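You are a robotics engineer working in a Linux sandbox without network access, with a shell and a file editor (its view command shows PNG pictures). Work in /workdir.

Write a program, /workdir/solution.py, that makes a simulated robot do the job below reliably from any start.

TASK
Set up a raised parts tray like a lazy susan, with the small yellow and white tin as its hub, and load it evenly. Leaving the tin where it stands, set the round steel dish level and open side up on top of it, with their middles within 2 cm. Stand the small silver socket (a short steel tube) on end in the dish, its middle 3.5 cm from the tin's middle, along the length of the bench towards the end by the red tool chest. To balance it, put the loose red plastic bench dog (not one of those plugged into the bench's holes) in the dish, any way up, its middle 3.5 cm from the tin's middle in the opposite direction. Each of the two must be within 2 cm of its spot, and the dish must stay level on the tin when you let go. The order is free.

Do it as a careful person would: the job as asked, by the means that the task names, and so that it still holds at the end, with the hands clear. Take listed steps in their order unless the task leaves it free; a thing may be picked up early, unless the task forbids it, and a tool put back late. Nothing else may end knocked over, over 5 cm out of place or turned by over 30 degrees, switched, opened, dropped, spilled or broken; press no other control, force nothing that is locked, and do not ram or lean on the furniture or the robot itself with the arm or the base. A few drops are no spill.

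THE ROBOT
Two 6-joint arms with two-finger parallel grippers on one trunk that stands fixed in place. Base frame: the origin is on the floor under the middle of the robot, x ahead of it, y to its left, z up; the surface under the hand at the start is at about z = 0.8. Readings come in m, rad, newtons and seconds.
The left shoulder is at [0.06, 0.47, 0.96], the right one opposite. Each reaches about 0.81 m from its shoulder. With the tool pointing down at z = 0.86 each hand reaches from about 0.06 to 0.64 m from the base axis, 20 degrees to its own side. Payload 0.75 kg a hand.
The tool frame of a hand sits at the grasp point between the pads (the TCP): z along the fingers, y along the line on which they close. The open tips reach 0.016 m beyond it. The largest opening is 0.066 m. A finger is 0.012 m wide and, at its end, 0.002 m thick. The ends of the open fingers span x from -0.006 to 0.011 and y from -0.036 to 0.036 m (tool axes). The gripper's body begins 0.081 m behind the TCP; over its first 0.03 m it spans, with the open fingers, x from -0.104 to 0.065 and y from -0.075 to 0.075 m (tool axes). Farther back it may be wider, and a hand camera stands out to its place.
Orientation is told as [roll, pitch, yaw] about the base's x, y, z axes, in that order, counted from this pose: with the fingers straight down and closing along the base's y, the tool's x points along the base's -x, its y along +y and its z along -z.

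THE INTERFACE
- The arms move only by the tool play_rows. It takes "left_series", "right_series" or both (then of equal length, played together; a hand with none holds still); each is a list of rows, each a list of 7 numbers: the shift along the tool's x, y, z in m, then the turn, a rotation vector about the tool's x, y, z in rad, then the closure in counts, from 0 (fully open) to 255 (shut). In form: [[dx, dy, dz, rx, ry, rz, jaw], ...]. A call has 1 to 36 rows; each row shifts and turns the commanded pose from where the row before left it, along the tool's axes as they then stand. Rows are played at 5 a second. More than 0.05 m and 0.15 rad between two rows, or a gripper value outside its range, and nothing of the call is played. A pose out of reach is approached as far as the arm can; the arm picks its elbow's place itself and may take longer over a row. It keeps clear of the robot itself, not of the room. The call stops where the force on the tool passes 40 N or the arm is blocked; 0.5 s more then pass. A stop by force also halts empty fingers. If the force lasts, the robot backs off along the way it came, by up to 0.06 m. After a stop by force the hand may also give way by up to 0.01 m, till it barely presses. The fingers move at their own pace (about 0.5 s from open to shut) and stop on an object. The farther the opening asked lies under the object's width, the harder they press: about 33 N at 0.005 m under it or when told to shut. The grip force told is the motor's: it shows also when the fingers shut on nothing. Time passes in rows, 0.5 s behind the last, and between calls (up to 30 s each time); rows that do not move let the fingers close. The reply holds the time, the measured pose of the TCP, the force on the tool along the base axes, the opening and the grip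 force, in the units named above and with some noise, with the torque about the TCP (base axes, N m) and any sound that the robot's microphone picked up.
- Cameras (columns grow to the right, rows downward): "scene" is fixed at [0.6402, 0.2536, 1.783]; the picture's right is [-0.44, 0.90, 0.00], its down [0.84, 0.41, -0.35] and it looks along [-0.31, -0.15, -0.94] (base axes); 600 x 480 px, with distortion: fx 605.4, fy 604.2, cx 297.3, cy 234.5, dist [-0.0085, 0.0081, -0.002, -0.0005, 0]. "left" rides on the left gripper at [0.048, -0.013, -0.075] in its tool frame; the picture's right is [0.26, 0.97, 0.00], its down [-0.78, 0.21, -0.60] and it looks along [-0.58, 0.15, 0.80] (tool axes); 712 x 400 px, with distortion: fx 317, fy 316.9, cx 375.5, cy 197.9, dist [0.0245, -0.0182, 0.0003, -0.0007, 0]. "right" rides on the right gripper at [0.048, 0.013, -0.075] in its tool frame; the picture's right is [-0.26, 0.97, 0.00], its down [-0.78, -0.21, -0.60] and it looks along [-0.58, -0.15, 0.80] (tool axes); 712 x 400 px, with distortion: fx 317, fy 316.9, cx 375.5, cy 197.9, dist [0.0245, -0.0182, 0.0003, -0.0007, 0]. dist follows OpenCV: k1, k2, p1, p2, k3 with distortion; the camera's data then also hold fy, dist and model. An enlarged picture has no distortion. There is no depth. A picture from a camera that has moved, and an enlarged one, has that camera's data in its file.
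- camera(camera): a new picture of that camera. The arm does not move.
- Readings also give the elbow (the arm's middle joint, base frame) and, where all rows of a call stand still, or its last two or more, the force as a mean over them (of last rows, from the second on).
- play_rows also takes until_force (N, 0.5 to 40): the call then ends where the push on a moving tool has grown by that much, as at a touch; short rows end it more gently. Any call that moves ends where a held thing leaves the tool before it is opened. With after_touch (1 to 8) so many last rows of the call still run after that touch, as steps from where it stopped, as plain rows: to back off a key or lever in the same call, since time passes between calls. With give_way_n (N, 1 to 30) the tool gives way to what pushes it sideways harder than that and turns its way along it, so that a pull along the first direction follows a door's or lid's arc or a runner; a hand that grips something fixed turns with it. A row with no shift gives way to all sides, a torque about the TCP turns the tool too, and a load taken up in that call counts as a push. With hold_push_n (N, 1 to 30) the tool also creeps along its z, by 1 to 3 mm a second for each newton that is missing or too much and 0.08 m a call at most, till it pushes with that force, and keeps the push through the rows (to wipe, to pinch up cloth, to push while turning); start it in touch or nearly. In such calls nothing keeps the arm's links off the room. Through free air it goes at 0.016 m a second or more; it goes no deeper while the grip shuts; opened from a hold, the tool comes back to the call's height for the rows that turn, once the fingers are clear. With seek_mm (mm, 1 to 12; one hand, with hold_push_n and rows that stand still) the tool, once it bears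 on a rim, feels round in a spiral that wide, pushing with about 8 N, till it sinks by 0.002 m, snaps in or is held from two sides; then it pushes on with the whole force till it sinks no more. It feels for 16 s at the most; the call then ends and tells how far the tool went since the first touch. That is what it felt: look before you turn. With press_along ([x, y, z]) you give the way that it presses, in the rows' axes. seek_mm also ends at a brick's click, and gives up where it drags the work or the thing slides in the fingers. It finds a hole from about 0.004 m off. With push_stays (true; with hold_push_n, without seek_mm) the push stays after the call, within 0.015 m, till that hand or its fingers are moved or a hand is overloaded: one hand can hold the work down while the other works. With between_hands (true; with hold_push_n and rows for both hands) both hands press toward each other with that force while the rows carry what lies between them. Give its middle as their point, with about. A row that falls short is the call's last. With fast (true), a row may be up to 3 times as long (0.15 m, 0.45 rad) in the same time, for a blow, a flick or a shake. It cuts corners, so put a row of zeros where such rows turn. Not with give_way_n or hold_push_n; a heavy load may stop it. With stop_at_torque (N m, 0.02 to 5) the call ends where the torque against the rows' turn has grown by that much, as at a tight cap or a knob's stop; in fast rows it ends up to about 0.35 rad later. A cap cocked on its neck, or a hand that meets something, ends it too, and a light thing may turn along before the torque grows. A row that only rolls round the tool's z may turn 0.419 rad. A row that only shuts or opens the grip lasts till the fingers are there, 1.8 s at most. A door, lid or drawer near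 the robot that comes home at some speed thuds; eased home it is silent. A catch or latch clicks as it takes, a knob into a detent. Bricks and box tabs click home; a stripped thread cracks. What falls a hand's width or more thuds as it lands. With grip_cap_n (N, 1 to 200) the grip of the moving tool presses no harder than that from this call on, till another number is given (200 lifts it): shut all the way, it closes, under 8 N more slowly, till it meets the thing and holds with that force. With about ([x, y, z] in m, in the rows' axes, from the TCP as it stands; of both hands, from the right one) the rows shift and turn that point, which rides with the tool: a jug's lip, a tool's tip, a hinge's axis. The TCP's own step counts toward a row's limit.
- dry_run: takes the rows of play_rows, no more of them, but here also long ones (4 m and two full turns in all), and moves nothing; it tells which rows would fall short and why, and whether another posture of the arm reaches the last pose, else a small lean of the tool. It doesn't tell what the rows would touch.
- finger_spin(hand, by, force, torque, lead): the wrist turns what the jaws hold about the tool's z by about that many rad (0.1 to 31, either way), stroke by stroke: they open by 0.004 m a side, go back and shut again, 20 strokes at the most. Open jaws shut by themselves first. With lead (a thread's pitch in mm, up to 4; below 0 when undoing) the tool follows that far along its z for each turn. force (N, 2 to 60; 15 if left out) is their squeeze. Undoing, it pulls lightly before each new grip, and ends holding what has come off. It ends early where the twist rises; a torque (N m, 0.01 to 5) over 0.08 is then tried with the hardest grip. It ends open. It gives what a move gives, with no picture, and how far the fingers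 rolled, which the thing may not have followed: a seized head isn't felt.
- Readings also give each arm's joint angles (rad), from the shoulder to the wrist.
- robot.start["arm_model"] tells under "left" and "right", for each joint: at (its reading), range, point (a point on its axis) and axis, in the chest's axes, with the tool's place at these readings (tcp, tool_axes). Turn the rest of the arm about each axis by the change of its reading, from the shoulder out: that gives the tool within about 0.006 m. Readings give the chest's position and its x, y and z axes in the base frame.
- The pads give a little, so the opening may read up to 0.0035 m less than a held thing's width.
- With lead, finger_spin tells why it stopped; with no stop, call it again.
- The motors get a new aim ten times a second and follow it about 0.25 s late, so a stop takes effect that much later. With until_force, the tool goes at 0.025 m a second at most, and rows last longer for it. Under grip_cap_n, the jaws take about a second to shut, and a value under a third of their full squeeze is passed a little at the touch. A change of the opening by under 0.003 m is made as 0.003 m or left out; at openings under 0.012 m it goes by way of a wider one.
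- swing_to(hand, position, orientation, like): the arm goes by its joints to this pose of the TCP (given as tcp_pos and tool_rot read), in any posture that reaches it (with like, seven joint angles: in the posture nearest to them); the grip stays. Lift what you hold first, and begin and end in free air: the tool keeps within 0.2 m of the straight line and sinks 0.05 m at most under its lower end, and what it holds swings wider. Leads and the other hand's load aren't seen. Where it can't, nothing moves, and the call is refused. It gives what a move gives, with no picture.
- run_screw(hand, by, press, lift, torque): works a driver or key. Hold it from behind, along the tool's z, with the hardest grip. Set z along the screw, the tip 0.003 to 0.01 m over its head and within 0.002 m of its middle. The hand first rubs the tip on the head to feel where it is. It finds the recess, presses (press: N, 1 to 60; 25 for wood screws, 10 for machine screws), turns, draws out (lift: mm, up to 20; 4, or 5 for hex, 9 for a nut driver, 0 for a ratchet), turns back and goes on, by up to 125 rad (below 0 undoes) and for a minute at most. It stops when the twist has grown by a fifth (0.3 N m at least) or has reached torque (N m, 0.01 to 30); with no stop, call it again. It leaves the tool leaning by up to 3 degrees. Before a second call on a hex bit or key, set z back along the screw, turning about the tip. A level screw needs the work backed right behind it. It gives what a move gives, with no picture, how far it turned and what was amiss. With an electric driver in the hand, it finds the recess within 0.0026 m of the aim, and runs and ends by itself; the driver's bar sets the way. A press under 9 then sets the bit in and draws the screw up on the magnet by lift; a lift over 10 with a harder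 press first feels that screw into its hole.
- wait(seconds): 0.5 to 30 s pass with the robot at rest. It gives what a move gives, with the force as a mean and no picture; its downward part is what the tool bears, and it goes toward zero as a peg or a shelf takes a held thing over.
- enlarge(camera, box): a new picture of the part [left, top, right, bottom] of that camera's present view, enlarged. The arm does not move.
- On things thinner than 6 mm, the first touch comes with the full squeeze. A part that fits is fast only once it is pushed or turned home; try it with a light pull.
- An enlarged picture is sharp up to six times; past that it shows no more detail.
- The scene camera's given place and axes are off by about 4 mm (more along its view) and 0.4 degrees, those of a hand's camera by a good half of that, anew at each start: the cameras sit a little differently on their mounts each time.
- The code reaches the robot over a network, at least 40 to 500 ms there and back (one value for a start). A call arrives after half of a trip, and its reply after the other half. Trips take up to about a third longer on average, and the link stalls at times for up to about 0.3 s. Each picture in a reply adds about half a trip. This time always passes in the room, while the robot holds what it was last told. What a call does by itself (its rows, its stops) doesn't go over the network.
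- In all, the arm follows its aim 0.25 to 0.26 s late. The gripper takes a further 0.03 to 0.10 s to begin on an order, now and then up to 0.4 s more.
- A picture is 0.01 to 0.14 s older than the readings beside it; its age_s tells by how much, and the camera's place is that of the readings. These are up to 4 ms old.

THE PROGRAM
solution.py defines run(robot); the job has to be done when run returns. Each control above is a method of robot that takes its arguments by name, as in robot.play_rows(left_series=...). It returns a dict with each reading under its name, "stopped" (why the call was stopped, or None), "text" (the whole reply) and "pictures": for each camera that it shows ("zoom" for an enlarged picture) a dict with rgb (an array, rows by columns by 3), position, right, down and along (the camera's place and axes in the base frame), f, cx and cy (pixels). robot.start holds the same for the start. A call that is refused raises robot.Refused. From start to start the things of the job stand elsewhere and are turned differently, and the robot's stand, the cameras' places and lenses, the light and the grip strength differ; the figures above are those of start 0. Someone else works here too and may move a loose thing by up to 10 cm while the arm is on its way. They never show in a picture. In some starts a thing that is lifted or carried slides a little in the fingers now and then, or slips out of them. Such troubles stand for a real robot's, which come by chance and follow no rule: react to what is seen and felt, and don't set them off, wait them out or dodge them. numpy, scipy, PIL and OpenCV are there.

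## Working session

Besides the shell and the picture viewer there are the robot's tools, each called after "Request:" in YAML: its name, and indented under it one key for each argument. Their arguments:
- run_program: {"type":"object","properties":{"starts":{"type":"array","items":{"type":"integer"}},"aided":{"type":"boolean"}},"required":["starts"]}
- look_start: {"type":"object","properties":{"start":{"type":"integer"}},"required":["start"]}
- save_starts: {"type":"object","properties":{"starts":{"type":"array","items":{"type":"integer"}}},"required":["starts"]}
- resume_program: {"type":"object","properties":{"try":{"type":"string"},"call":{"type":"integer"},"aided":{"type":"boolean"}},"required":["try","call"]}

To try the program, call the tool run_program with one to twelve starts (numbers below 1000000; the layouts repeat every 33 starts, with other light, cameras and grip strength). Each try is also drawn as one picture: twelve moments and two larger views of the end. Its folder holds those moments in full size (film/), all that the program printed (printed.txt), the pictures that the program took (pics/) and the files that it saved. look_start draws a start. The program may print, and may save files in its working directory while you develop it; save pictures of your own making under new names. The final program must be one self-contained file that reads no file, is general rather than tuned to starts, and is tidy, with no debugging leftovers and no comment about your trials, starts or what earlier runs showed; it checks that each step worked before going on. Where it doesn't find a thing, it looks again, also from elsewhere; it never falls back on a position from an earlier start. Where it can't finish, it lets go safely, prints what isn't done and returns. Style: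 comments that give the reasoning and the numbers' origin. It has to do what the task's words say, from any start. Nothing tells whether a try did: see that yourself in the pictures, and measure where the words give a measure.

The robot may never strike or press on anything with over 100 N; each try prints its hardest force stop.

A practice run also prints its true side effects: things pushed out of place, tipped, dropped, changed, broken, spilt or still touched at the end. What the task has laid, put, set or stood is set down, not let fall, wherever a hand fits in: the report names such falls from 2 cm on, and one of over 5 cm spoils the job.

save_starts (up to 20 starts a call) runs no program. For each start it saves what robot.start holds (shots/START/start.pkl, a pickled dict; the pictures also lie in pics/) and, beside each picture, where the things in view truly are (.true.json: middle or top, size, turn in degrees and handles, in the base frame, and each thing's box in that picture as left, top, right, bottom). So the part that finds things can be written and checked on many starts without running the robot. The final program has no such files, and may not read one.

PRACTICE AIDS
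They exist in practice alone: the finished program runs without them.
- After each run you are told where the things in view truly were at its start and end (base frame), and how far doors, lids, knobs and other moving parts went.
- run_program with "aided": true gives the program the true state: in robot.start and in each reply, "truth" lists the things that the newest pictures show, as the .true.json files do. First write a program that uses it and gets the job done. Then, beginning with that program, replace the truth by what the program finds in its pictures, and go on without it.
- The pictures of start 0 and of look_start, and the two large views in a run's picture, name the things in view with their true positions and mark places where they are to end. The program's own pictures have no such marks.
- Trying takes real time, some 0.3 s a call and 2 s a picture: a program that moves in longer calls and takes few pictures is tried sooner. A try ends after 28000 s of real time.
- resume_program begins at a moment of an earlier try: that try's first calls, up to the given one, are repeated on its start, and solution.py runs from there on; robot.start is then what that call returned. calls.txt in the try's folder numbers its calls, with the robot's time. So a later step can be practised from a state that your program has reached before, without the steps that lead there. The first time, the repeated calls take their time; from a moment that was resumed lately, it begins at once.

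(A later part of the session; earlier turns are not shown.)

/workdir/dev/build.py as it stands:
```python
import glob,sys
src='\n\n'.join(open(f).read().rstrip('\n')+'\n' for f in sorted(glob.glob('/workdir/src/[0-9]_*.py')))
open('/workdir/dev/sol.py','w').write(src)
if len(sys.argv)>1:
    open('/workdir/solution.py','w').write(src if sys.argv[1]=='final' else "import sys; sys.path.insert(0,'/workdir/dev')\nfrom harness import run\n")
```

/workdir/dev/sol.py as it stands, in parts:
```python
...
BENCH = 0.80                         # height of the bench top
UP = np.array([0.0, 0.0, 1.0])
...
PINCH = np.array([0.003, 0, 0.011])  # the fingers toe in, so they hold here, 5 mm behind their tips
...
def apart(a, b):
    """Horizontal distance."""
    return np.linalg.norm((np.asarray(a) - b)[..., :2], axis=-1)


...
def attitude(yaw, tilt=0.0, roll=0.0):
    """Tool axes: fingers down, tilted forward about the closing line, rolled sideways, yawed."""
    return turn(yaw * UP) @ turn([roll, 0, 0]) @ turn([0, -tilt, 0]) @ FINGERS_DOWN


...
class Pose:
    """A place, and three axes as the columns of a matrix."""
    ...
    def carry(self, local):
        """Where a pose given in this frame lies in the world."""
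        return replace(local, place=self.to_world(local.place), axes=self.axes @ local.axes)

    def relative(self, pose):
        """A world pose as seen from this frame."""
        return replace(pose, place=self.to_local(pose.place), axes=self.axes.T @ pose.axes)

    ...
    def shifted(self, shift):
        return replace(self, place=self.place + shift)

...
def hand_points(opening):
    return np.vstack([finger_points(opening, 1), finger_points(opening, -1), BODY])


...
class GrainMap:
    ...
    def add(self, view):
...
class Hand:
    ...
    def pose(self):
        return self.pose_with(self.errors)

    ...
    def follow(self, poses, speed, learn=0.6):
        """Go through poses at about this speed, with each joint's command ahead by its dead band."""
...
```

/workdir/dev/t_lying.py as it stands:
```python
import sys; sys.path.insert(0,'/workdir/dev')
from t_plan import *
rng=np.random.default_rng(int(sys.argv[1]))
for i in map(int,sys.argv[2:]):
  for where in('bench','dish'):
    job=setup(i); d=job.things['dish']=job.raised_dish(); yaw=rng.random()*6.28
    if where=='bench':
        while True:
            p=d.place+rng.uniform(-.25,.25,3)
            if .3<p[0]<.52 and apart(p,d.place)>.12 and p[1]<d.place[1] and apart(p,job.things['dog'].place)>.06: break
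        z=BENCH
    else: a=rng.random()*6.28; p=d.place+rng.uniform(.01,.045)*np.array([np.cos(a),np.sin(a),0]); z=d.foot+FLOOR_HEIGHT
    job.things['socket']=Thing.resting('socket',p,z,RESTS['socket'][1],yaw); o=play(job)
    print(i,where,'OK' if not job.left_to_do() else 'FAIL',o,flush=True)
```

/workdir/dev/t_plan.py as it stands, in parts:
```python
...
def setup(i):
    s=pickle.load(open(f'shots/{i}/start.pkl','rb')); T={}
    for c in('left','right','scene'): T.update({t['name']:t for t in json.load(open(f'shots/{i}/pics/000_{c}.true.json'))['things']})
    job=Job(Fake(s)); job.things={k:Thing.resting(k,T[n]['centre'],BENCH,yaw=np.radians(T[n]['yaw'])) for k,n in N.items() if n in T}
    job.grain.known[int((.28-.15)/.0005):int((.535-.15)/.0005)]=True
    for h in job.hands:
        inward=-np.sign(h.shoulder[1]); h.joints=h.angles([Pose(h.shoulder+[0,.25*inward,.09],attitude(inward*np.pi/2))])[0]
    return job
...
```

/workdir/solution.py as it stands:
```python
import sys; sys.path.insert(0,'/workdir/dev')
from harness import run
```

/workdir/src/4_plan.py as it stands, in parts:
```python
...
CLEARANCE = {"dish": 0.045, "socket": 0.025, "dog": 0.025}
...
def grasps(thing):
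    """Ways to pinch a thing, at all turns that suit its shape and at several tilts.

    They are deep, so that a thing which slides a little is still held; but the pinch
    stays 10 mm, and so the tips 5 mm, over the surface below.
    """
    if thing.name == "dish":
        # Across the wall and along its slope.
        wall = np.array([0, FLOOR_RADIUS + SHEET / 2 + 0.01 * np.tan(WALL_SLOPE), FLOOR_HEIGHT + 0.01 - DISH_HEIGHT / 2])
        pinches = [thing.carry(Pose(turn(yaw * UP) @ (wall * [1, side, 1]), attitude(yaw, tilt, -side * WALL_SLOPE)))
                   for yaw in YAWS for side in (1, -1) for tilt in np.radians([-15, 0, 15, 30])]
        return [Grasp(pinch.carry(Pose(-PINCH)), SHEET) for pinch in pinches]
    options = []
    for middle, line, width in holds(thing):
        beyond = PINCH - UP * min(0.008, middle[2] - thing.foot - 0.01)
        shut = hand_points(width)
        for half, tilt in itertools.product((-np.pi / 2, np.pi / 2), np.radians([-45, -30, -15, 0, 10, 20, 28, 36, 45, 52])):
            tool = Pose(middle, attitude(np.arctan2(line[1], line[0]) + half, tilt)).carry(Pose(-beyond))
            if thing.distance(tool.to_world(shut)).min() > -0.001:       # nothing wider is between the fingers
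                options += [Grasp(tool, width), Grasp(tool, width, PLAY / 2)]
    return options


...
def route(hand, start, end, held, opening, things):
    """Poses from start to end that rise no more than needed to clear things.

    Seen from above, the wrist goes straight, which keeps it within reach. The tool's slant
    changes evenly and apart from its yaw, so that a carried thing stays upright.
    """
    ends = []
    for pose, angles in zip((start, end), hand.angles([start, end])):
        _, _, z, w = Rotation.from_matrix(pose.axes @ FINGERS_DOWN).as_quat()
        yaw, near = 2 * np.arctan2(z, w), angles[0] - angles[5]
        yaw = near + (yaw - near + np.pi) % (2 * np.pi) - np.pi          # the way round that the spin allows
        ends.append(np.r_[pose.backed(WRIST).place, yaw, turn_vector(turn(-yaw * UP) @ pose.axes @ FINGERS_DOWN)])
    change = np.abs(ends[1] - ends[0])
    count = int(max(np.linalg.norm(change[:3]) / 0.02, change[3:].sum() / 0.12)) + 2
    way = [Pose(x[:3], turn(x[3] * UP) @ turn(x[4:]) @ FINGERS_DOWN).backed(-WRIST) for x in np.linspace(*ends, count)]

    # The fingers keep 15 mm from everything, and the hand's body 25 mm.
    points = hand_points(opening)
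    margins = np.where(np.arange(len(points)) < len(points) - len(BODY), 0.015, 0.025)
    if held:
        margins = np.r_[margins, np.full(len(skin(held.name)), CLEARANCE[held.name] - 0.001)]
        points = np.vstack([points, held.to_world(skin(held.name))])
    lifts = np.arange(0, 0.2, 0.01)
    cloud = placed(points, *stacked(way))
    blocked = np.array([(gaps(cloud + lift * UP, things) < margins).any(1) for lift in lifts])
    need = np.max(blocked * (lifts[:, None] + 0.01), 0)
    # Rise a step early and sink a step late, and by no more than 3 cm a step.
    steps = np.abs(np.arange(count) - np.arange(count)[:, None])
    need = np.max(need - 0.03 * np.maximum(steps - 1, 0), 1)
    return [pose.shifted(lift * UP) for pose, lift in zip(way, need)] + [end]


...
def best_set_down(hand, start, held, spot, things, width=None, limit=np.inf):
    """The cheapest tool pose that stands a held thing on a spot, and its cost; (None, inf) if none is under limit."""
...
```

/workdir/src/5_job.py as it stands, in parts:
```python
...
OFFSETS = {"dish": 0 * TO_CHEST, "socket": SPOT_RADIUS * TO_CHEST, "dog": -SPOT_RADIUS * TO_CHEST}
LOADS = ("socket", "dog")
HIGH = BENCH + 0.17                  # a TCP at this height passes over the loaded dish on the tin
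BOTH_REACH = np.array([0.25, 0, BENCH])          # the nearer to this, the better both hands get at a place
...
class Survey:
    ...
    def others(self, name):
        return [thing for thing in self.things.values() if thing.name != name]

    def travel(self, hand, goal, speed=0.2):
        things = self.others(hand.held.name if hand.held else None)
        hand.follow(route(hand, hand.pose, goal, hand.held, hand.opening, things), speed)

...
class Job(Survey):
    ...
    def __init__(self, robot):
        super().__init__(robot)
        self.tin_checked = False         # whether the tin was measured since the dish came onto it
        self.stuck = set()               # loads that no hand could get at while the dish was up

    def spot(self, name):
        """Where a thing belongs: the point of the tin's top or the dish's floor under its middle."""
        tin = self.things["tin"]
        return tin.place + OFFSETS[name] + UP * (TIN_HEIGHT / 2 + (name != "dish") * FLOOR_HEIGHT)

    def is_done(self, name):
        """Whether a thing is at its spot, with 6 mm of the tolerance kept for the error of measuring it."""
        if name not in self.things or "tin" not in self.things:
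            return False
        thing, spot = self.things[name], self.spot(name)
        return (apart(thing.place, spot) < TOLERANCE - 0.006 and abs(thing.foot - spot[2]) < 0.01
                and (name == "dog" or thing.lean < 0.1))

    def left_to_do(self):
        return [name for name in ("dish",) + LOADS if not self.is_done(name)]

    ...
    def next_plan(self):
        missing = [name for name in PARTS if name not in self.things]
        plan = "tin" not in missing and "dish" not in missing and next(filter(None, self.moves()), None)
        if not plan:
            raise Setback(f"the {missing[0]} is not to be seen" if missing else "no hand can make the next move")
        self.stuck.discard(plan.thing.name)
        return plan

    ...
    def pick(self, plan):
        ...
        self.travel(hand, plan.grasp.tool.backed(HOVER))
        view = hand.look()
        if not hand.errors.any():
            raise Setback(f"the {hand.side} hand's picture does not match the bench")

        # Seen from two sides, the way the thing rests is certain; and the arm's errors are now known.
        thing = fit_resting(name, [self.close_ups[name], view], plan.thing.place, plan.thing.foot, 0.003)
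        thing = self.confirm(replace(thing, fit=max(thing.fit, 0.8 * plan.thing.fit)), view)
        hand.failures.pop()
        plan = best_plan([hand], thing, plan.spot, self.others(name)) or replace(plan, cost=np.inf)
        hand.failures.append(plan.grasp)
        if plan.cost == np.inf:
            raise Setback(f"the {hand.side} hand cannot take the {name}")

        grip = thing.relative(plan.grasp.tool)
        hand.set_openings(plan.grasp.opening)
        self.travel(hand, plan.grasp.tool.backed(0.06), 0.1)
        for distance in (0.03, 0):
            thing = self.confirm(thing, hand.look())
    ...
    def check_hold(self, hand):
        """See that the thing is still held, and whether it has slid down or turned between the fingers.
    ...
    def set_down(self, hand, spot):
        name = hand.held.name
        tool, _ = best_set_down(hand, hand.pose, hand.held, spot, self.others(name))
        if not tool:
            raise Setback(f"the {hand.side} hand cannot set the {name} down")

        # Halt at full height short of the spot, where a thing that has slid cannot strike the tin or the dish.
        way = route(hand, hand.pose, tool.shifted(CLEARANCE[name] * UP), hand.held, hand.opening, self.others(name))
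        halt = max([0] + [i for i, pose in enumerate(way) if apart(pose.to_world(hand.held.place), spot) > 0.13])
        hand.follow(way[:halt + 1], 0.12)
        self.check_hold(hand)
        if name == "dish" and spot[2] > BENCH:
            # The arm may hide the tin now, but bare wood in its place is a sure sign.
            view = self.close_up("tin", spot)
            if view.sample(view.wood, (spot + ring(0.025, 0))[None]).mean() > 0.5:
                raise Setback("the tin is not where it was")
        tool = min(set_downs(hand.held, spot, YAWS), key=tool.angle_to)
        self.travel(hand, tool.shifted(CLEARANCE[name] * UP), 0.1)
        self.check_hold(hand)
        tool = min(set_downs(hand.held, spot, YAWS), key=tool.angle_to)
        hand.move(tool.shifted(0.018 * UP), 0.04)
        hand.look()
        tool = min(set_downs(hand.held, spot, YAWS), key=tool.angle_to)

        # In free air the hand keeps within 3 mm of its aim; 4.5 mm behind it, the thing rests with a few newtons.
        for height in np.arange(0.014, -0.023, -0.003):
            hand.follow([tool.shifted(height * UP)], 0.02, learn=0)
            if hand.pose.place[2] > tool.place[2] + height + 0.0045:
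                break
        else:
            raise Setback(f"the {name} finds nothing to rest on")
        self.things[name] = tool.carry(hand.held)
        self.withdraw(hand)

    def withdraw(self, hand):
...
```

Request:
run_program:
  starts: [5,12,38,45]
  aided: true

```text
start 5: the program ran to its end; ended at 291 s after 129 calls; force stops 0; side effects: dog on the floor; dog was dropped, not set down; picture: runs/023_start5/film.png
truly, at the start (base frame, m): steel parts dish middle [0.443, 0.061, 0.821], turned -129.0 degrees; small wax polish tin middle [0.354, -0.108, 0.836], turned -90.0 degrees; thirteen millimetre socket middle [0.515, -0.279, 0.814], turned 73.0 degrees; bench dog middle [0.336, -0.379, 0.82], turned -77.0 degrees; left vice crank middle [0.353, 0.049, 0.739], turned to 0.0 degrees (shut -144.0, open 4680.0); right vice crank middle [0.353, -0.582, 0.739], turned to 0.0 degrees (shut -144.0, open 4680.0); vice jaw middle [0.676, -0.267, 0.789], slid to 0.0 (shut -0.002, open 0.065)
truly, at the end (base frame, m): steel parts dish middle [0.443, 0.061, 0.821], turned -129.0 degrees; small wax polish tin middle [0.354, -0.108, 0.836], turned -90.0 degrees; thirteen millimetre socket middle [0.515, -0.279, 0.814], turned 73.0 degrees; bench dog middle [0.688, 0.316, 0.013], turned 22.0 degrees
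truly, parts that move: left vice crank turns from -144 (shut) to 4680 (open) degrees: 0 at the start, 0 to 0 on the way, -0 at the end; right vice crank turns from -144 (shut) to 4680 (open) degrees: 0 at the start, 0 to 0 on the way, -0 at the end; vice jaw slides from -2 (shut) to 65 (open) mm: 0 at the start, 0 to 0 on the way, -0 at the end
Setback the dog is not where it was
DROP h 0.09 tilt 91 from [0.396, -0.422] by [292. 738.] z 0.013
sim 289s real 307s cpu 55s pics 56

start 12: the program ran to its end; ended at 313 s after 176 calls; force stops 0; side effects: dog on the floor; dog was dropped, not set down; picture: runs/023_start12/film.png
truly, at the start (base frame, m): steel parts dish middle [0.4, 0.119, 0.821], turned -135.0 degrees; small wax polish tin middle [0.334, -0.238, 0.836], turned -90.0 degrees; thirteen millimetre socket middle [0.491, -0.304, 0.814], turned 18.0 degrees; bench dog middle [0.316, -0.435, 0.82], turned -141.0 degrees; left vice crank middle [0.353, -0.051, 0.739], turned to 0.0 degrees (shut -144.0, open 4680.0); marker cap middle [0.605, 0.165, 0.81], turned 5.0 degrees; marker pen middle [0.6, 0.216, 0.809], turned 5.0 degrees; vice jaw middle [0.676, -0.367, 0.789], slid to 0.0 (shut -0.002, open 0.065); right vice crank middle [0.353, -0.682, 0.739], turned to 0.0 degrees (shut -144.0, open 4680.0)
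truly, at the end (base frame, m): steel parts dish middle [0.4, 0.119, 0.821], turned -135.0 degrees; small wax polish tin middle [0.334, -0.238, 0.836], turned -90.0 degrees; thirteen millimetre socket middle [0.491, -0.304, 0.814], turned 18.0 degrees; bench dog middle [0.793, -0.764, 0.014], turned -2.0 degrees
truly, parts that move: left vice crank turns from -144 (shut) to 4680 (open) degrees: 0 at the start, 0 to 0 on the way, 0 at the end; vice jaw slides from -2 (shut) to 65 (open) mm: 0 at the start, 0 to 0 on the way, 0 at the end; right vice crank turns from -144 (shut) to 4680 (open) degrees: 0 at the start, 0 to 0 on the way, 0 at the end
DROP h 0.14 tilt 0 from [0.394, -0.436] by [ 32. -29.] z 0.814
DROP h 0.09 tilt 90 from [0.394, -0.439] by [ -3. -33.] z 0.82
DROP h 0.03 tilt 178 from [0.396, -0.44] by [-13.  -6.] z 0.82
DROP h 0.14 tilt 180 from [0.394, -0.438] by [ 21. -32.] z 0.813
DROP h 0.09 tilt 91 from [0.391, -0.438] by [ 402. -326.] z 0.014
sim 309s real 365s cpu 66s pics 90

start 38: the program ran to its end; ended at 1423 s after 639 calls; force stops 0; side effects: socket tipped; dog on the floor; socket was dropped, not set down; thirteen millimetre socket was let fall 14 cm into its place; picture: runs/023_start38/film.png
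truly, at the start (base frame, m): steel parts dish middle [0.443, 0.061, 0.821], turned -129.0 degrees; small wax polish tin middle [0.354, -0.108, 0.836], turned -90.0 degrees; thirteen millimetre socket middle [0.515, -0.279, 0.814], turned 73.0 degrees; bench dog middle [0.336, -0.379, 0.82], turned -77.0 degrees; left vice crank middle [0.353, 0.049, 0.739], turned to 0.0 degrees (shut -144.0, open 4680.0); right vice crank middle [0.353, -0.582, 0.739], turned to 0.0 degrees (shut -144.0, open 4680.0); vice jaw middle [0.676, -0.267, 0.789], slid to 0.0 (shut -0.002, open 0.065); steel spacer middle [0.751, -0.439, 0.805], turned -90.0 degrees
truly, at the end (base frame, m): steel parts dish middle [0.443, 0.061, 0.821], turned -129.0 degrees; small wax polish tin middle [0.354, -0.108, 0.836], turned -90.0 degrees; thirteen millimetre socket middle [0.399, -0.42, 0.808], turned 61.0 degrees
truly, parts that move: left vice crank turns from -144 (shut) to 4680 (open) degrees: 0 at the start, 0 to 0 on the way, 0 at the end; right vice crank turns from -144 (shut) to 4680 (open) degrees: 0 at the start, 0 to 0 on the way, 0 at the end; vice jaw slides from -2 (shut) to 65 (open) mm: 0 at the start, 0 to 0 on the way, 0 at the end
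DROP h 0.14 tilt 1 from [0.438, -0.38] by [-88. -22.] z 0.808
Setback the right arm was stopped: stopped in row 1 (right hand): the held thing left the tool; the commanded pose is now the measured one
DROP h 0.03 tilt 90 from [0.4, -0.419] by [ -4. -10.] z 0.809
DROP h 0.14 tilt 90 from [0.4, -0.418] by [0. 0.] z 0.809
DROP h 0.09 tilt 91 from [0.4, -0.419] by [-5. -9.] z 0.808
DROP h 0.03 tilt 90 from [0.401, -0.416] by [17. 29.] z 0.808
DROP h 0.14 tilt 90 from [0.4, -0.419] by [ 1. -1.] z 0.808
Setback the right arm was stopped: stopped in row 1 (right hand): the held thing left the tool; the commanded pose is now the measured one
DROP h 0.03 tilt 90 from [0.399, -0.418] by [0. 0.] z 0.808
DROP h 0.14 tilt 90 from [0.398, -0.42] by [1. 0.] z 0.808
DROP h 0.09 tilt 89 from [0.4, -0.42] by [0. 0.] z 0.808
DROP h 0.03 tilt 90 from [0.4, -0.42] by [-1.  0.] z 0.808
sim 1423s real 1414s cpu 234s pics 265

start 45: the program ran to its end; ended at 615 s after 362 calls; force stops 0; side effects: socket tipped; socket was dropped, not set down; thirteen millimetre socket was let fall 14 cm into its place; picture: runs/023_start45/film.png
truly, at the start (base frame, m): steel parts dish middle [0.4, 0.119, 0.821], turned -135.0 degrees; small wax polish tin middle [0.334, -0.238, 0.836], turned -90.0 degrees; thirteen millimetre socket middle [0.491, -0.304, 0.814], turned 18.0 degrees; bench dog middle [0.316, -0.435, 0.82], turned -141.0 degrees; left vice crank middle [0.353, -0.051, 0.739], turned to 0.0 degrees (shut -144.0, open 4680.0); marker cap middle [0.605, 0.165, 0.81], turned 5.0 degrees; marker pen middle [0.6, 0.216, 0.809], turned 5.0 degrees
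truly, at the end (base frame, m): steel parts dish middle [0.4, 0.119, 0.821], turned -135.0 degrees; small wax polish tin middle [0.334, -0.238, 0.836], turned -90.0 degrees; thirteen millimetre socket middle [0.42, -0.432, 0.809], turned -44.0 degrees; bench dog middle [0.316, -0.435, 0.82], turned -141.0 degrees
truly, parts that move: left vice crank turns from -144 (shut) to 4680 (open) degrees: 0 at the start, 0 to 0 on the way, 0 at the end; vice jaw slides from -2 (shut) to 65 (open) mm: 0 at the start, 0 to 0 on the way, 0 at the end; right vice crank turns from -144 (shut) to 4680 (open) degrees: 0 at the start, 0 to 0 on the way, 0 at the end
DROP h 0.14 tilt 1 from [0.397, -0.375] by [22. -8.] z 0.808
DROP h 0.09 tilt 90 from [0.421, -0.413] by [3. 0.] z 0.808
DROP h 0.03 tilt 90 from [0.419, -0.416] by [-5. -9.] z 0.808
DROP h 0.14 tilt 90 from [0.42, -0.413] by [-16. -28.] z 0.808
DROP h 0.09 tilt 90 from [0.42, -0.432] by [0. 0.] z 0.808
DROP h 0.03 tilt 90 from [0.42, -0.433] by [ 17. -17.] z 0.808
DROP h 0.14 tilt 88 from [0.42, -0.433] by [  92. -131.] z 0.809
DROP h 0.09 tilt 11 from [0.421, -0.473] by [0. 0.] z 0.906
DROP h 0.03 tilt 180 from [0.419, -0.434] by [0. 0.] z 0.844
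DROP h 0.14 tilt 179 from [0.419, -0.435] by [21. -7.] z 0.808
DROP h 0.09 tilt 2 from [0.42, -0.433] by [-23.  -8.] z 0.809
DROP h 0.03 tilt 90 from [0.42, -0.433] by [0. 1.] z 0.809
sim 615s real 693s cpu 112s pics 194
```

```bash
cd /workdir && rm dev/scenario.py; grep -E 'PLAN|SOUND|MOVED|PRINT|HELD|jaw' runs/023_start5/trace.txt | cut -c1-170 | head -24; echo; grep -E 'PLAN|SOUND|MOVED|PRINT|HELD' runs/023_start12/trace.txt | cut -c1-170 | head -24; echo;  grep -E 'PLAN|SOUND|MOVED|PRINT|HELD|SURV' runs/023_start38/trace.txt | cut -c1-150 | head -12
```

```text
[  5.1 c12 p10] PLAN width 0.027 play 0.024 cost 0.7
[ 12.2 c13 p10]  jaw right 66 -> 65.9 force 0.1 shift [-0.4 -1.  -0.5]
[ 21.2 c16 p11]  jaw right 51 -> 51.1 force 0.0 shift [ 1.1 -0.   0.3]
[ 22.8 c17 p11] MOVED bench dog [0.336, -0.379, 0.82] -> [0.42, -0.407, 0.814] tilt 89 since pic 11
[ 22.8 c18 p12] PRINT Setback the dog is not where it was
[ 41.7 c35 p25]  jaw right 66 -> 65.9 force 0.2 shift [-0.  -0.5 -1.3]
[ 58.4 c40 p26]  jaw right 66 -> 65.9 force 0.1 shift [-0.1 -0.  -0.2]
[ 73.3 c45 p27]  jaw left 66 -> 65.9 force 0.0 shift [-0.6  1.4  1.2]
[ 89.2 c50 p28]  jaw left 66 -> 65.9 force 0.0 shift [-0.   0.2 -0.3]
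[106.3 c55 p29]  jaw right 66 -> 65.9 force 0.1 shift [ 0.2 -0.7 -2.7]
[125.0 c60 p30]  jaw right 66 -> 65.9 force 0.1 shift [-0.  -0.5 -0.9]
[140.3 c65 p32] PLAN width 0.019 play 0.024 cost 0.7
[143.9 c66 p32]  jaw right 66 -> 65.9 force 0.1 shift [-0.  -0.5 -0.8]
[153.0 c69 p33]  jaw right 43 -> 42.9 force 0.1 shift [1.3 0.3 0.4]
[162.0 c76 p36]  jaw right 0 -> 18.9 force 33.0 shift [ 0.3  0.  -0.7]
[163.2 c78 p37]   HELD dog [15.  -0.1  8.2] lean 89 width 18.9 | true [15.4  1.2  6.7] err [-0.4 -1.2  1.5] tilt 90 foot 0.82
[168.6 c81 p38] SOUND heard: thud
[168.6 c81 p38]  jaw right 27 -> 27.0 force 0.1 shift [-0.2 -0.2  0. ]
[172.2 c82 p38] MOVED bench dog [0.587, -0.362, 0.668] -> [0.688, 0.316, 0.013] tilt 90 since pic 38
[172.2 c82 p38] SOUND heard: thud, thud, thud
[187.2 c97 p49]  jaw right 66 -> 65.9 force 0.0 shift [ 0.1 -0.3 -0.4]
[205.8 c102 p50]  jaw right 66 -> 65.9 force 0.0 shift [ 0.1 -0.2 -0.3]
[220.5 c107 p51]  jaw left 66 -> 65.9 force 0.1 shift [ 0.4  0.5 -3.6]
[235.4 c112 p52]  jaw left 66 -> 65.9 force 0.1 shift [ 0.  -0.  -0.1]

[  5.0 c12 p10] PLAN width 0.027 play 0.024 cost 0.6
[ 35.5 c25 p15]   HELD dog [ 2.3 -0.5 16.2] lean 0 width 27.0 | true [ 3.3  0.7 16. ] err [-1.  -1.1  0.2] tilt 0 foot 0.821
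[ 42.1 c28 p16] SOUND heard: thud
[ 45.8 c29 p16] MOVED bench dog [0.425, -0.464, 0.814] -> [0.426, -0.465, 0.814] tilt 90 since pic 16
[ 52.2 c43 p28] PLAN width 0.041 play 0.024 cost 0.7
[ 83.3 c56 p33]   HELD dog [ 1.4 -0.1  6.4] lean 90 width 41.0 | true [3.  0.3 5.6] err [-1.6 -0.4  0.9] tilt 90 foot 0.821
[101.2 c68 p39] PLAN width 0.019 play 0.024 cost 0.5
[127.7 c81 p44]   HELD dog [ 2.  -0.5 14.7] lean 2 width 18.8 | true [ 3.2  0.5 13. ] err [-1.2 -0.9  1.6] tilt 179 foot 0.822
[145.4 c93 p50] PLAN width 0.019 play 0.024 cost 0.5
[172.0 c106 p55]   HELD dog [ 3.1 -0.6 16.1] lean 0 width 18.6 | true [ 4.8 -0.  13.6] err [-1.8 -0.6  2.4] tilt 180 foot 0.822
[178.3 c109 p56] SOUND heard: thud
[181.9 c110 p56] MOVED bench dog [0.413, -0.471, 0.813] -> [0.415, -0.47, 0.813] tilt 90 since pic 56
[188.4 c124 p68] PLAN width 0.019 play 0.024 cost 0.7
[219.3 c137 p73]   HELD dog [-10.   -1.6   8.8] lean 89 width 18.9 | true [-7.4  0.9  6.7] err [-2.5 -2.5  2.1] tilt 90 foot 0.82
[225.3 c140 p74] SOUND heard: thud
[228.9 c141 p74] MOVED bench dog [0.121, -0.587, 0.08] -> [0.793, -0.764, 0.014] tilt 90 since pic 74
[309.3 c176 p90] PRINT lost

[  5.5 c12 p10] SURVEYED dish 0.75 [1.4 1.2 0. ] tin 0.76 [0. 0. 0.] dog 0.97 [-0.3 -2.6  0.5] socket 1.12 [ 1.6 -1.9  0. ]
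[  5.5 c12 p10] PLAN width 0.018 play 0.024 cost 0.5
[ 33.4 c25 p15]   HELD socket [ 3.3 -0.   6.6] lean 0 width 15.3 | true [4.2 2.1 6.1] err [-0.8 -2.1  0.5] tilt 0 foot 0.823
[ 39.3 c28 p16] MOVED bench dog [0.336, -0.379, 0.82] -> [0.165, -0.353, 0.605] tilt 39 since pic 16
[ 39.3 c28 p16] SOUND heard: thud
[ 42.9 c29 p16] MOVED bench dog [0.165, -0.353, 0.605] -> [0.306, -0.266, 0.014] tilt 90 since pic 16
[ 42.9 c29 p16] SOUND heard: thud, thud
[118.8 c63 p32] SURVEYED dish 0.74 [1.3 1.5 0. ] tin 0.76 [0. 0. 0.] socket 0.88 [ 0.3 -2.6  1. ]
[118.8 c63 p32] PLAN width 0.018 play 0.024 cost 10.8
[144.9 c76 p37]   HELD socket [ 0.8  0.  12. ] lean 90 width 9.4 | true [-2.1  2.6 34.6] err [  2.9  -2.6 -22.7] tilt 90 foot 0.795
[146.5 c77 p37] PRINT Setback the right arm was stopped: stopped in row 1 (right hand): the held thing left the tool; the commanded pose is now the me
[237.9 c114 p51] SURVEYED dish 0.74 [1.3 1.5 0. ] tin 0.76 [0. 0. 0.] socket 0.88 [-0.  -2.2  1. ]
```

```bash
cd /workdir && grep -E 'jaw .* 0 ->|HELD|PRINT Set|PLAN' runs/023_start38/trace.txt | cut -c1-140 | head -40; grep -B9 -m1 'HELD socket.*width 9.4' runs/023_start38/trace.txt | cut -c1-150
```

```text
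[  5.5 c12 p10] PLAN width 0.018 play 0.024 cost 0.5
[ 32.0 c23 p14]  jaw right 0 -> 15.3 force 31.3 shift [0.  0.3 0. ]
[ 33.4 c25 p15]   HELD socket [ 3.3 -0.   6.6] lean 0 width 15.3 | true [4.2 2.1 6.1] err [-0.8 -2.1  0.5] tilt 0 foot 0.823
[118.8 c63 p32] PLAN width 0.018 play 0.024 cost 10.8
[143.5 c74 p36]  jaw right 0 -> 18.4 force 28.8 shift [-1.1 -0.5 -0.3]
[144.9 c76 p37]   HELD socket [ 0.8  0.  12. ] lean 90 width 9.4 | true [-2.1  2.6 34.6] err [  2.9  -2.6 -22.7] tilt 90 foot 0.795
[146.5 c77 p37] PRINT Setback the right arm was stopped: stopped in row 1 (right hand): the held thing left the tool; the commanded pose is 
[237.9 c114 p51] PLAN width 0.018 play 0.024 cost 10.8
[261.9 c125 p55]  jaw right 0 -> 18.4 force 29.0 shift [ 0.5 -0.1 -0.3]
[263.1 c127 p56]   HELD socket [ 4.4  0.  11.8] lean 90 width 18.4 | true [ 3.8  3.4 12.5] err [ 0.6 -3.4 -0.7] tilt 90 foot 0.816
[350.7 c165 p72] PLAN width 0.018 play 0.024 cost 10.6
[376.5 c176 p76]  jaw right 0 -> 18.0 force 29.1 shift [-0.1 -0.3 -0.7]
[377.7 c178 p77]   HELD socket [ 3.2  0.  10.9] lean 90 width 18.0 | true [ 4.5  2.6 11.5] err [-1.3 -2.6 -0.7] tilt 90 foot 0.818
[460.1 c214 p92] PLAN width 0.018 play 0.024 cost 10.6
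[485.6 c225 p96]  jaw right 0 -> 18.0 force 29.7 shift [ 0.  -0.3 -0.2]
[486.8 c227 p97]   HELD socket [ 3.5  0.  11.9] lean 90 width 18.0 | true [ 4.8  2.8 11.5] err [-1.3 -2.8  0.3] tilt 90 foot 0.82
[571.6 c264 p112] PLAN width 0.018 play 0.024 cost 10.6
[596.2 c275 p116]  jaw right 0 -> 18.4 force 28.7 shift [-0.4  0.1 -0.7]
[597.4 c277 p117]   HELD socket [ 2.5  0.  10.6] lean 90 width 18.4 | true [ 3.2  3.  12.2] err [-0.7 -3.  -1.5] tilt 90 foot 0.816
[749.1 c339 p145] PLAN width 0.018 play 0.024 cost 10.6
[770.3 c350 p149]  jaw right 0 -> 18.4 force 29.0 shift [-0.9  0.2  0.1]
[771.5 c352 p150]   HELD socket [ 2.6  0.  12.2] lean 90 width 18.4 | true [ 4.5  2.4 12.3] err [-1.9 -2.4 -0.1] tilt 90 foot 0.817
[898.7 c408 p177] PLAN width 0.018 play 0.024 cost 10.6
[923.3 c419 p181]  jaw right 0 -> 18.4 force 28.7 shift [ 0.2 -0.1 -0.4]
[924.6 c421 p182]   HELD socket [ 3.2  0.  11.3] lean 90 width 9.4 | true [ 9.7  2.6 33.1] err [ -6.5  -2.6 -21.8] tilt 88 foot 0.795
[926.2 c422 p182] PRINT Setback the right arm was stopped: stopped in row 1 (right hand): the held thing left the tool; the commanded pose i
[1016.4 c459 p196] PLAN width 0.018 play 0.024 cost 10.6
[1041.5 c470 p200]  jaw right 0 -> 18.4 force 29.5 shift [-0.  -0.4 -0.4]
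[1042.7 c472 p201]   HELD socket [ 4.4  0.  10.7] lean 90 width 18.4 | true [ 6.6  2.8 12. ] err [-2.1 -2.7 -1.3] tilt 90 foot 0.816
[1142.6 c514 p217] PLAN width 0.018 play 0.024 cost 10.6
[1167.7 c525 p221]  jaw right 0 -> 18.4 force 29.1 shift [-0.4  0.2 -1.6]
[1169.0 c527 p222]   HELD socket [ 2.2  0.  11.5] lean 90 width 18.4 | true [ 4.   2.5 12.4] err [-1.8 -2.5 -0.9] tilt 90 foot 0.816
[1253.8 c563 p237] PLAN width 0.018 play 0.024 cost 10.6
[1278.5 c574 p241]  jaw right 0 -> 18.4 force 29.3 shift [ 0.1 -0.8 -0.2]
[1279.8 c576 p242]   HELD socket [ 3.6 -0.  11.3] lean 90 width 18.4 | true [ 5.   2.6 12.1] err [-1.4 -2.6 -0.8] tilt 89 foot 0.817
[1380.2 c618 p258] PLAN width 0.018 play 0.024 cost 10.6
[1405.0 c629 p262]  jaw right 0 -> 18.4 force 29.0 shift [ 0.4 -0.5 -0.5]
[1406.2 c631 p263]   HELD socket [ 5.2  0.  11.3] lean 90 width 18.4 | true [ 6.8  2.6 12.4] err [-1.7 -2.6 -1.1] tilt 90 foot 0.816
[137.8 c70 p34]  follow right n 1 to [ 352.7 -403.7  851. ] err [ 0.4  0.3 -0.3] 0.2deg q [0.27, 0.28, 2.05, -0.09, 0.83, 0.42] sag [0, 0, 0, 0, 2, 0]
[137.8 c71 p35]  look right located True pose [ 352.6 -402.9  850.2] jump [-0.4  0.4 -0.5] 0.1deg errors [-21.4  -1.2  -5.1  94.7  -7.9 -46.9  -2.8  -
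[137.8 c71 p35]   fit socket fit 0.84 at [ 349.5 -404.   809. ] foot 800.0 lean 90.0 | true d [-0.5 -2.   1. ] foot 795 tilt 90 moved [-0.2 -0.7  0. ]
[140.1 c72 p35]  follow right n 1 to [ 352.5 -404.3  821. ] err [-0.8 -0.4  0.7] 0.3deg q [0.27, 0.35, 2.07, -0.1, 0.73, 0.39] sag [-1, 1, 0, 3, -1, -
[140.1 c73 p36]  look right located True pose [ 351.5 -404.4  821.3] jump [-0.2  0.3 -0.4] 0.3deg errors [-21.3  -0.3  -4.3  96.8 -11.3 -52.2  -3.2  -
[140.1 c73 p36]   fit socket fit 0.88 at [ 349.6 -403.9  809. ] foot 800.0 lean 90.0 | true d [-0.4 -1.9  1. ] foot 795 tilt 90 moved [0.1 0.1 0. ] 2.
[143.5 c74 p36]  jaw right 0 -> 18.4 force 28.8 shift [-1.1 -0.5 -0.3]
[144.9 c75 p36]  follow right n 1 to [ 350.4 -404.9  841. ] err [1.4 1.  0.5] 0.2deg q [0.27, 0.3, 2.05, -0.1, 0.81, 0.39] sag [0, -2, 4, 0, -2, 0]
[144.9 c76 p37]  look right located True pose [ 351.9 -404.3  842.7] jump [ 0.1 -0.3  1.2] 0.2deg errors [-22.4  -1.   -6.8  97.1  -6.5 -49.5  -3.3  -
[144.9 c76 p37]   HELD socket [ 0.8  0.  12. ] lean 90 width 9.4 | true [-2.1  2.6 34.6] err [  2.9  -2.6 -22.7] tilt 90 foot 0.795
```

```bash
cd /workdir && python - <<'E'
p='src/4_plan.py'; s=open(p).read()
s=s.replace('''    They are deep, so that a thing which slides a little is still held; but the pinch
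    stays 10 mm, and so the tips 5 mm, over the surface below.
''','''    They are deep, so that a thing which slides a little is still held; but the tips,
    5 mm beyond the pinch and 10 mm wide, stay 3 mm or more over the surface below.
''')
s=s.replace('''        beyond = PINCH - UP * min(0.008, middle[2] - thing.foot - 0.01)
        shut = hand_points(width)
''','''        shut = hand_points(width)
''')
s=s.replace('''            tool = Pose(middle, attitude(np.arctan2(line[1], line[0]) + half, tilt)).carry(Pose(-beyond))
''','''            depth = min(0.008, middle[2] - thing.foot - 0.008 - 0.0025 * abs(tilt))
            tool = Pose(middle, attitude(np.arctan2(line[1], line[0]) + half, tilt)).carry(Pose(depth * UP - PINCH))
''')
s=s.replace('''    Seen from above, the wrist goes straight, which keeps it within reach. The tool's slant
    changes evenly and apart from its yaw, so that a carried thing stays upright.
''','''    Seen from above, the wrist goes straight, which keeps it within reach. The tool's slant
    changes evenly and apart from its yaw, so that a carried thing stays upright. That thing
    keeps to the height of the lower end where it can: from 9 cm the dog may bounce off the bench.
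''')
s=s.replace('''    if held:
        margins = np.r_[''','''    need = np.zeros(count)
    if held:
        feet = np.array([pose.carry(held).foot for pose in way])
        excess = feet - feet[[0, -1]].min()
        way = [pose.shifted(-height * UP) for pose, height in zip(way, excess)]
        need[[0, -1]] = excess[[0, -1]]
        margins = np.r_[''')
s=s.replace('''    need = np.max(blocked * (lifts[:, None] + 0.01), 0)
''','''    need = np.maximum(need, np.max(blocked * (lifts[:, None] + 0.01), 0))
''')
open(p,'w').write(s)

p='src/5_job.py'; s=open(p).read()
s=s.replace('''LOADS = ("socket", "dog")
''','''LOADS = ("dog", "socket")            # in this order: a falling socket could knock the light dog off the bench
''')
s=s.replace('''        self.stuck = set()               # loads that no hand could get at while the dish was up
''','''        self.stuck = set()               # loads that no hand could get at while the dish was up
        self.unset = set()               # things that were lifted and not set down since; a fall doesn't count
''')
s=s.replace('''        if name not in self.things or "tin" not in self.things:
            return False''','''        if name not in self.things or "tin" not in self.things or name in self.unset:
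            return False''')
s=s.replace('''        hand.failures.pop()
        hand.follow([hand.pose.shifted(0.02 * UP)], 0.05)''','''        hand.failures.pop()
        self.unset.add(name)
        hand.follow([hand.pose.shifted(0.02 * UP)], 0.05)''')
a=s.index("        # Halt at full height short"); b=s.index('''        if name == "dish" and spot[2] > BENCH:''')
s=s[:a]+'''        # Halt short of the spot and before the climb, to see how the thing is held. The climb is then made in one go.
        speed = 0.12 if name == "dish" else 0.2
        way = route(hand, hand.pose, tool.shifted(CLEARANCE[name] * UP), hand.held, hand.opening, self.others(name))
        carried = [pose.carry(hand.held) for pose in way]
        halt = max([0] + [i for i, thing in enumerate(carried) if apart(thing.place, spot) > 0.13 and thing.foot < BENCH + 0.06])
        if halt:
            hand.follow(way[:halt + 1], speed)
            self.check_hold(hand)
'''+s[b:]
s=s.replace("self.travel(hand, tool.shifted(CLEARANCE[name] * UP), 0.1)","self.travel(hand, tool.shifted(CLEARANCE[name] * UP), speed)")
s=s.replace('''        self.things[name] = tool.carry(hand.held)
''','''        self.things[name] = tool.carry(hand.held)
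        self.unset.discard(name)
''')
open(p,'w').write(s)
E
python dev/build.py stub; export OMP_NUM_THREADS=1 OPENBLAS_NUM_THREADS=1; (python dev/t_plan.py $(seq 0 9) > /tmp/a.txt & python dev/t_plan.py $(seq 10 19) > /tmp/b.txt; wait); cat /tmp/a.txt /tmp/b.txt | sed -E 's/ s-?0\.[0-3]//g' | cut -c1-220
cat > dev/t_route.py <<'E'
import sys; sys.path.insert(0,'/workdir/dev')
from t_plan import *
np.set_printoptions(precision=0,linewidth=220)
for i in map(int,sys.argv[1:]):
    job=setup(i)
    while job.left_to_do():
        p=job.next_plan(); k=p.thing.name; held=p.grasp.tool.relative(p.thing); st=p.grasp.tool.shifted(.02*UP)
        tool,_=best_set_down(p.hand,st,held,p.spot,job.others(k),p.grasp.width)
        way=route(p.hand,st,tool.shifted(CLEARANCE[k]*UP),held,p.grasp.width,job.others(k))
        print(i,k,' '.join(f"{apart(w.carry(held).place,job.things['tin'].place)*1e2:.0f}:{(w.carry(held).foot-BENCH)*1e3:.0f}" for w in way))
        job.things[k]=tool.carry(held)
E
python dev/t_route.py 12 0 9
```

```text
 0  | dish l w2 0.9 t20>t20 | dog r w27 1.5 t20>t20 | socket r w18 3.0 t30>t30 s0.8 11s
 1  | dog r w27 0.8 t 0>t 0 HALT [ 0.4  -0.08] | dish l w2 0.9 t20>t20 | dog r w27 1.3 t20>t20 | socket l w18 1.3 t20>t20 3s
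 2  | dish l w2 0.9 t20>t20 | dog r w27 1.0 t10>t10 | socket r w18 1.3 t20>t20 2s
 3  | dog r w27 0.7 t10>t10 HALT [ 0.4  -0.06] | dish l w2 0.9 t20>t20 | dog r w27 1.2 t20>t20 | socket r w18 2.2 t28>t28 s0.5 3s
 4  | dish l w2 0.9 t20>t20 | dog r w27 1.1 t10>t10 | socket r w18 1.9 t28>t28 2s
 5  | dish l w2 0.9 t20>t20 | dog r w27 0.7 t 0>t 0 | socket r w18 0.5 t 0>t 0 2s
 6  | dish l w2 1.9 t25>t25 s0.6 | dog r w27 0.8 t10>t10 | socket r w18 0.9 t10>t10 2s
 7  | dog r w27 0.9 t10>t10 HALT [ 0.38 -0.14] | dish l w2 0.9 t20>t20 | dog r w27 1.3 t20>t20 | socket r w18 2.3 t28>t28 s0.5 3s
 8  | dish l w2 0.9 t20>t20 | dog r w27 0.9 t10>t10 | socket r w18 0.9 t15>t15 2s
 9  | socket r w18 0.6 t10>t10 HALT [ 0.32 -0.02] | dish l w2 0.9 t20>t20 | dog r w27 2.3 t28 s0.5>t28 | socket l w18 0.9 t 0>t 0 5s
10  | dish l w2 0.9 t20>t20 | dog r w27 0.8 t10>t10 | socket r w18 1.1 t20>t20 2s
11  | dish l w2 0.9 t20>t20 | dog r w27 0.7 t10>t10 | socket r w18 0.9 t10>t10 2s
12  | dish r w2 0.9 t20>t20 | dog r w27 0.6 t 0>t 0 | socket r w18 0.5 t 0>t 0 1s
13  | socket r w18 0.6 t10>t10 HALT [ 0.32 -0.08] | dish l w2 0.9 t20>t20 | dog r w44 2.3 t30>t30 s0.4 | socket l w18 1.3 t20>t20 6s
14  | dish l w2 0.9 t20>t20 | dog r w44 1.4 t20>t20 | socket r w18 1.7 t20>t20 s0.5 1s
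15  | socket r w18 0.5 t 0>t 0 HALT [0.32 0.  ] | dish r w2 0.9 t20>t20 | dog r w27 0.7 t 0>t 0 | socket r w18 0.6 t10>t10 4s
16  | dish l w2 0.9 t20>t20 | dog r w27 1.1 t15>t15 | socket r w18 1.9 t30>t30 1s
17  | dog r w27 0.7 t 0>t 0 HALT [0.32 0.  ] | dish r w2 0.9 t20>t20 | dog r w27 0.7 t 0>t 0 | socket r w18 0.6 t 0>t 0 2s
18  | dish l w2 0.9 t20>t20 | dog r w27 0.7 t 0>t 0 | socket r w18 0.6 t 0>t 0 2s
19  | socket l w18 0.7 t10>t10 HALT [0.32 0.04] | dish l w2 0.9 t20>t20 | dog l w27 1.4 t20>t20 | socket l w18 0.5 t 0>t 0 2s
12 dish 36:50 34:50 33:50 31:50 29:50 27:50 25:50 23:50 21:50 19:50 17:70 15:100 13:120 12:120 10:120 8:120 6:120 4:120 2:120 0:120 0:117
12 dog 20:30 18:30 17:50 15:80 13:110 12:140 10:140 8:140 7:140 5:140 4:140 4:111
12 socket 17:60 15:70 14:100 12:130 10:140 9:140 7:140 6:140 4:140 3:130 3:120 4:120 4:111
0 dish 33:50 31:50 29:50 26:50 24:50 22:50 21:50 19:50 17:80 15:110 13:120 11:120 10:120 8:120 6:120 5:120 3:120 2:120 0:120 0:117
0 dog 28:30 26:30 24:30 22:30 20:30 18:50 16:80 13:110 11:140 9:140 7:140 5:140 4:140 4:111
0 socket 21:30 22:30 23:30 23:30 24:30 24:30 25:50 25:80 25:90 25:90 25:90 25:90 25:90 25:100 25:100 24:100 24:110 23:110 23:110 22:110 21:110 21:110 20:110 19:100 18:100 17:100 16:100 15:100 15:90 14:100 13:110 12:130 11:140 10:140 9:140 8:140 7:140 6:140 5:140 5:140 4:140 4:130 3:120 4:111
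9 socket 25:30 24:30 22:30 21:30 20:30 19:30 18:30 17:30 16:30 16:30 16:25
9 dish 21:50 19:50 18:50 16:80 15:110 13:120 12:120 10:120 9:120 7:120 6:120 4:120 3:120 1:120 0:120 0:117
9 dog 15:80 13:110 12:130 11:140 9:140 8:140 7:140 6:140 5:140 4:140 4:130 4:111
9 socket 16:70 14:100 12:130 10:140 9:160 7:160 5:160 3:160 2:160 0:160 2:160 4:150 4:111
```

```bash
cd /workdir && export OMP_NUM_THREADS=1 OPENBLAS_NUM_THREADS=1; sed -i "s/    job.things\['socket'\]=Thing.resting('socket',p,z,RESTS\['socket'\]\[1\],yaw); o=play(job)/    job.things['dog']=Thing.resting('dog',job.spot('dog'),job.spot('dog')[2],yaw=rng.random()*6)\n    job.things['socket']=Thing.resting('socket',p,z,RESTS['socket'][1],yaw)\n    if job.things['dog'].distance(job.things['socket'].points).min()<0: continue\n    o=play(job)/" dev/t_lying.py; (timeout 570 python dev/t_lying.py 3 $(seq 0 9) > /tmp/a.txt & timeout 570 python dev/t_lying.py 4 $(seq 10 19) > /tmp/b.txt; wait); cat /tmp/a.txt /tmp/b.txt | sed -E 's/ s-?0\.[0-5]//g; s/socket/S/g; s/ w18//g; s/HALT \[[^]]*\]/H/g' | cut -c1-170
```

```text
0 bench OK  | dog l w27 0.9 t10>t10 H | dish l w2 0.9 t20>t20 H | S r w28 11.0 t20>t 0 H | dish l w2 0.9 t20>t20 | dog l w27 0.8 t10>t10 | S r 4.8 t45>t45 19s
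0 dish OK  | S ln 15.4 t36>t36 H | S r 5.2 t45 s0.7>t45 5s
1 bench OK  | S r 10.8 t 0>t 0 H | S r 4.8 t45>t45 8s
1 dish OK  | S r w28 12.2 t28 s0.7>t 0 H | S r 4.7 t45>t45 7s
2 bench OK  | S r 11.2 t10>t10 H | S r 10.9 t10>t10 H | S r 4.8 t45>t45 7s
2 dish FAIL  | S l w28 11.8 t28>t 0 H | S l w28 10.8 t 0>t 0 H | S l w28 10.8 t 0>t 0 H | S l w28 10.8 t 0>t 0 H | S l w28 10.8 t 0>t 0 H | S l w28 10.8 t 0>t 0 H | S l w
3 bench OK  | S r 10.8 t 0>t 0 H | S r 4.8 t45>t45 8s
3 dish OK  | S l w28 11.4 t20>t 0 H | S l 19.2 t10>t10 s0.6 H | S r 4.6 t45>t45 7s
4 bench OK  | S r 4.9 t45>t45 4s
4 dish OK  | S r w28 11.6 t15>t 0 H | S r 4.9 t45 s0.7>t45 6s
5 bench OK  | S r w28 13.0 t30>t 0 H | S l w28 10.9 t10>t 0 H | S l 6.1 t52 s0.8>t38 7s
5 dish OK  | S l w28 11.6 t28>t 0 H | S l 6.1 t52 s0.8>t38 7s
6 bench OK  | S r 11.4 t20>t20 H | S r 4.5 t45>t45 6s
6 dish OK  | S r 12.4 t10>t10 s0.9 H | S r 4.5 t45>t45 6s
7 bench OK  | S r 5.5 t45 s0.8>t45 3s
7 dish OK  | S r 13.6 t30 s0.6>t30 H | S r 5.1 t45>t45 5s
8 bench OK  | S r w28 10.8 t 0>t 0 H | S r 5.1 t45 s0.8>t45 3s
8 dish OK  | dog r w44 1.0 t10>t10 H | S l 4.3 t45 s0.6>t45 H | dog r w27 0.8 t10>t10 | S l 1.3 t20>t20 9s
9 bench OK  | S r w28 11.0 t10>t 0 H | S r 5.2 t45>t45 8s
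9 dish OK  | S l 5.0 t52>t38 3s
10 bench OK  | S r 10.9 t10>t10 H | S r 5.0 t45>t45 3s
10 dish OK  | S l 4.4 t45>t45 H | S l 0.6 t 0>t 0 2s
11 bench OK  | S r 4.9 t45>t45 2s
11 dish OK  | S r w28 12.8 t15>t 0 H | S r 4.5 t45>t45 4s
12 bench OK  | S r 10.8 t 0>t 0 H | S r 4.8 t45>t45 9s
13 bench OK  | S r 18.8 t30>t30 s0.8 H | S l 6.4 t52 s1.0>t38 7s
13 dish OK  | S l 12.0 t20>t20 H | S l 5.8 t52 s0.6>t38 6s
14 bench OK  | dog r w27 1.1 t10>t10 H | dish l w2 0.9 t20>t20 H | S r w28 10.8 t10>t 0 H | dish l w2 0.9 t20>t20 | dog r w27 1.1 t10>t10 | S r 5.3 t45 s0.8>t45 18s
14 dish OK  | S l 10.8 t10>t10 H | S l 6.3 t52 s1.0>t38 5s
15 bench OK  | S r w28 11.2 t15>t 0 H | S l w28 10.9 t 0>t 0 H | S r 5.1 t45 s0.6>t45 10s
15 dish OK  | S r w28 11.4 t10>t 0 H | S l w28 10.9 t 0>t 0 H | S r 5.1 t45 s0.6>t45 11s
16 bench OK  | S r 10.9 t 0>t 0 H | S r 5.0 t45>t45 5s
17 bench OK  | S r 4.9 t45 s0.6>t45 4s
18 bench OK  | S r 5.1 t52>t38 2s
18 dish OK  | S l 11.6 t15 s0.6>t15 H | S l 6.0 t52 s0.8>t38 8s
19 bench OK  | S r 11.1 t20>t20 H | S l 5.7 t52 s0.6>t38 8s
19 dish OK  | S l 11.7 t10>t10 s0.7 H | S l 5.5 t52>t38 8s
```

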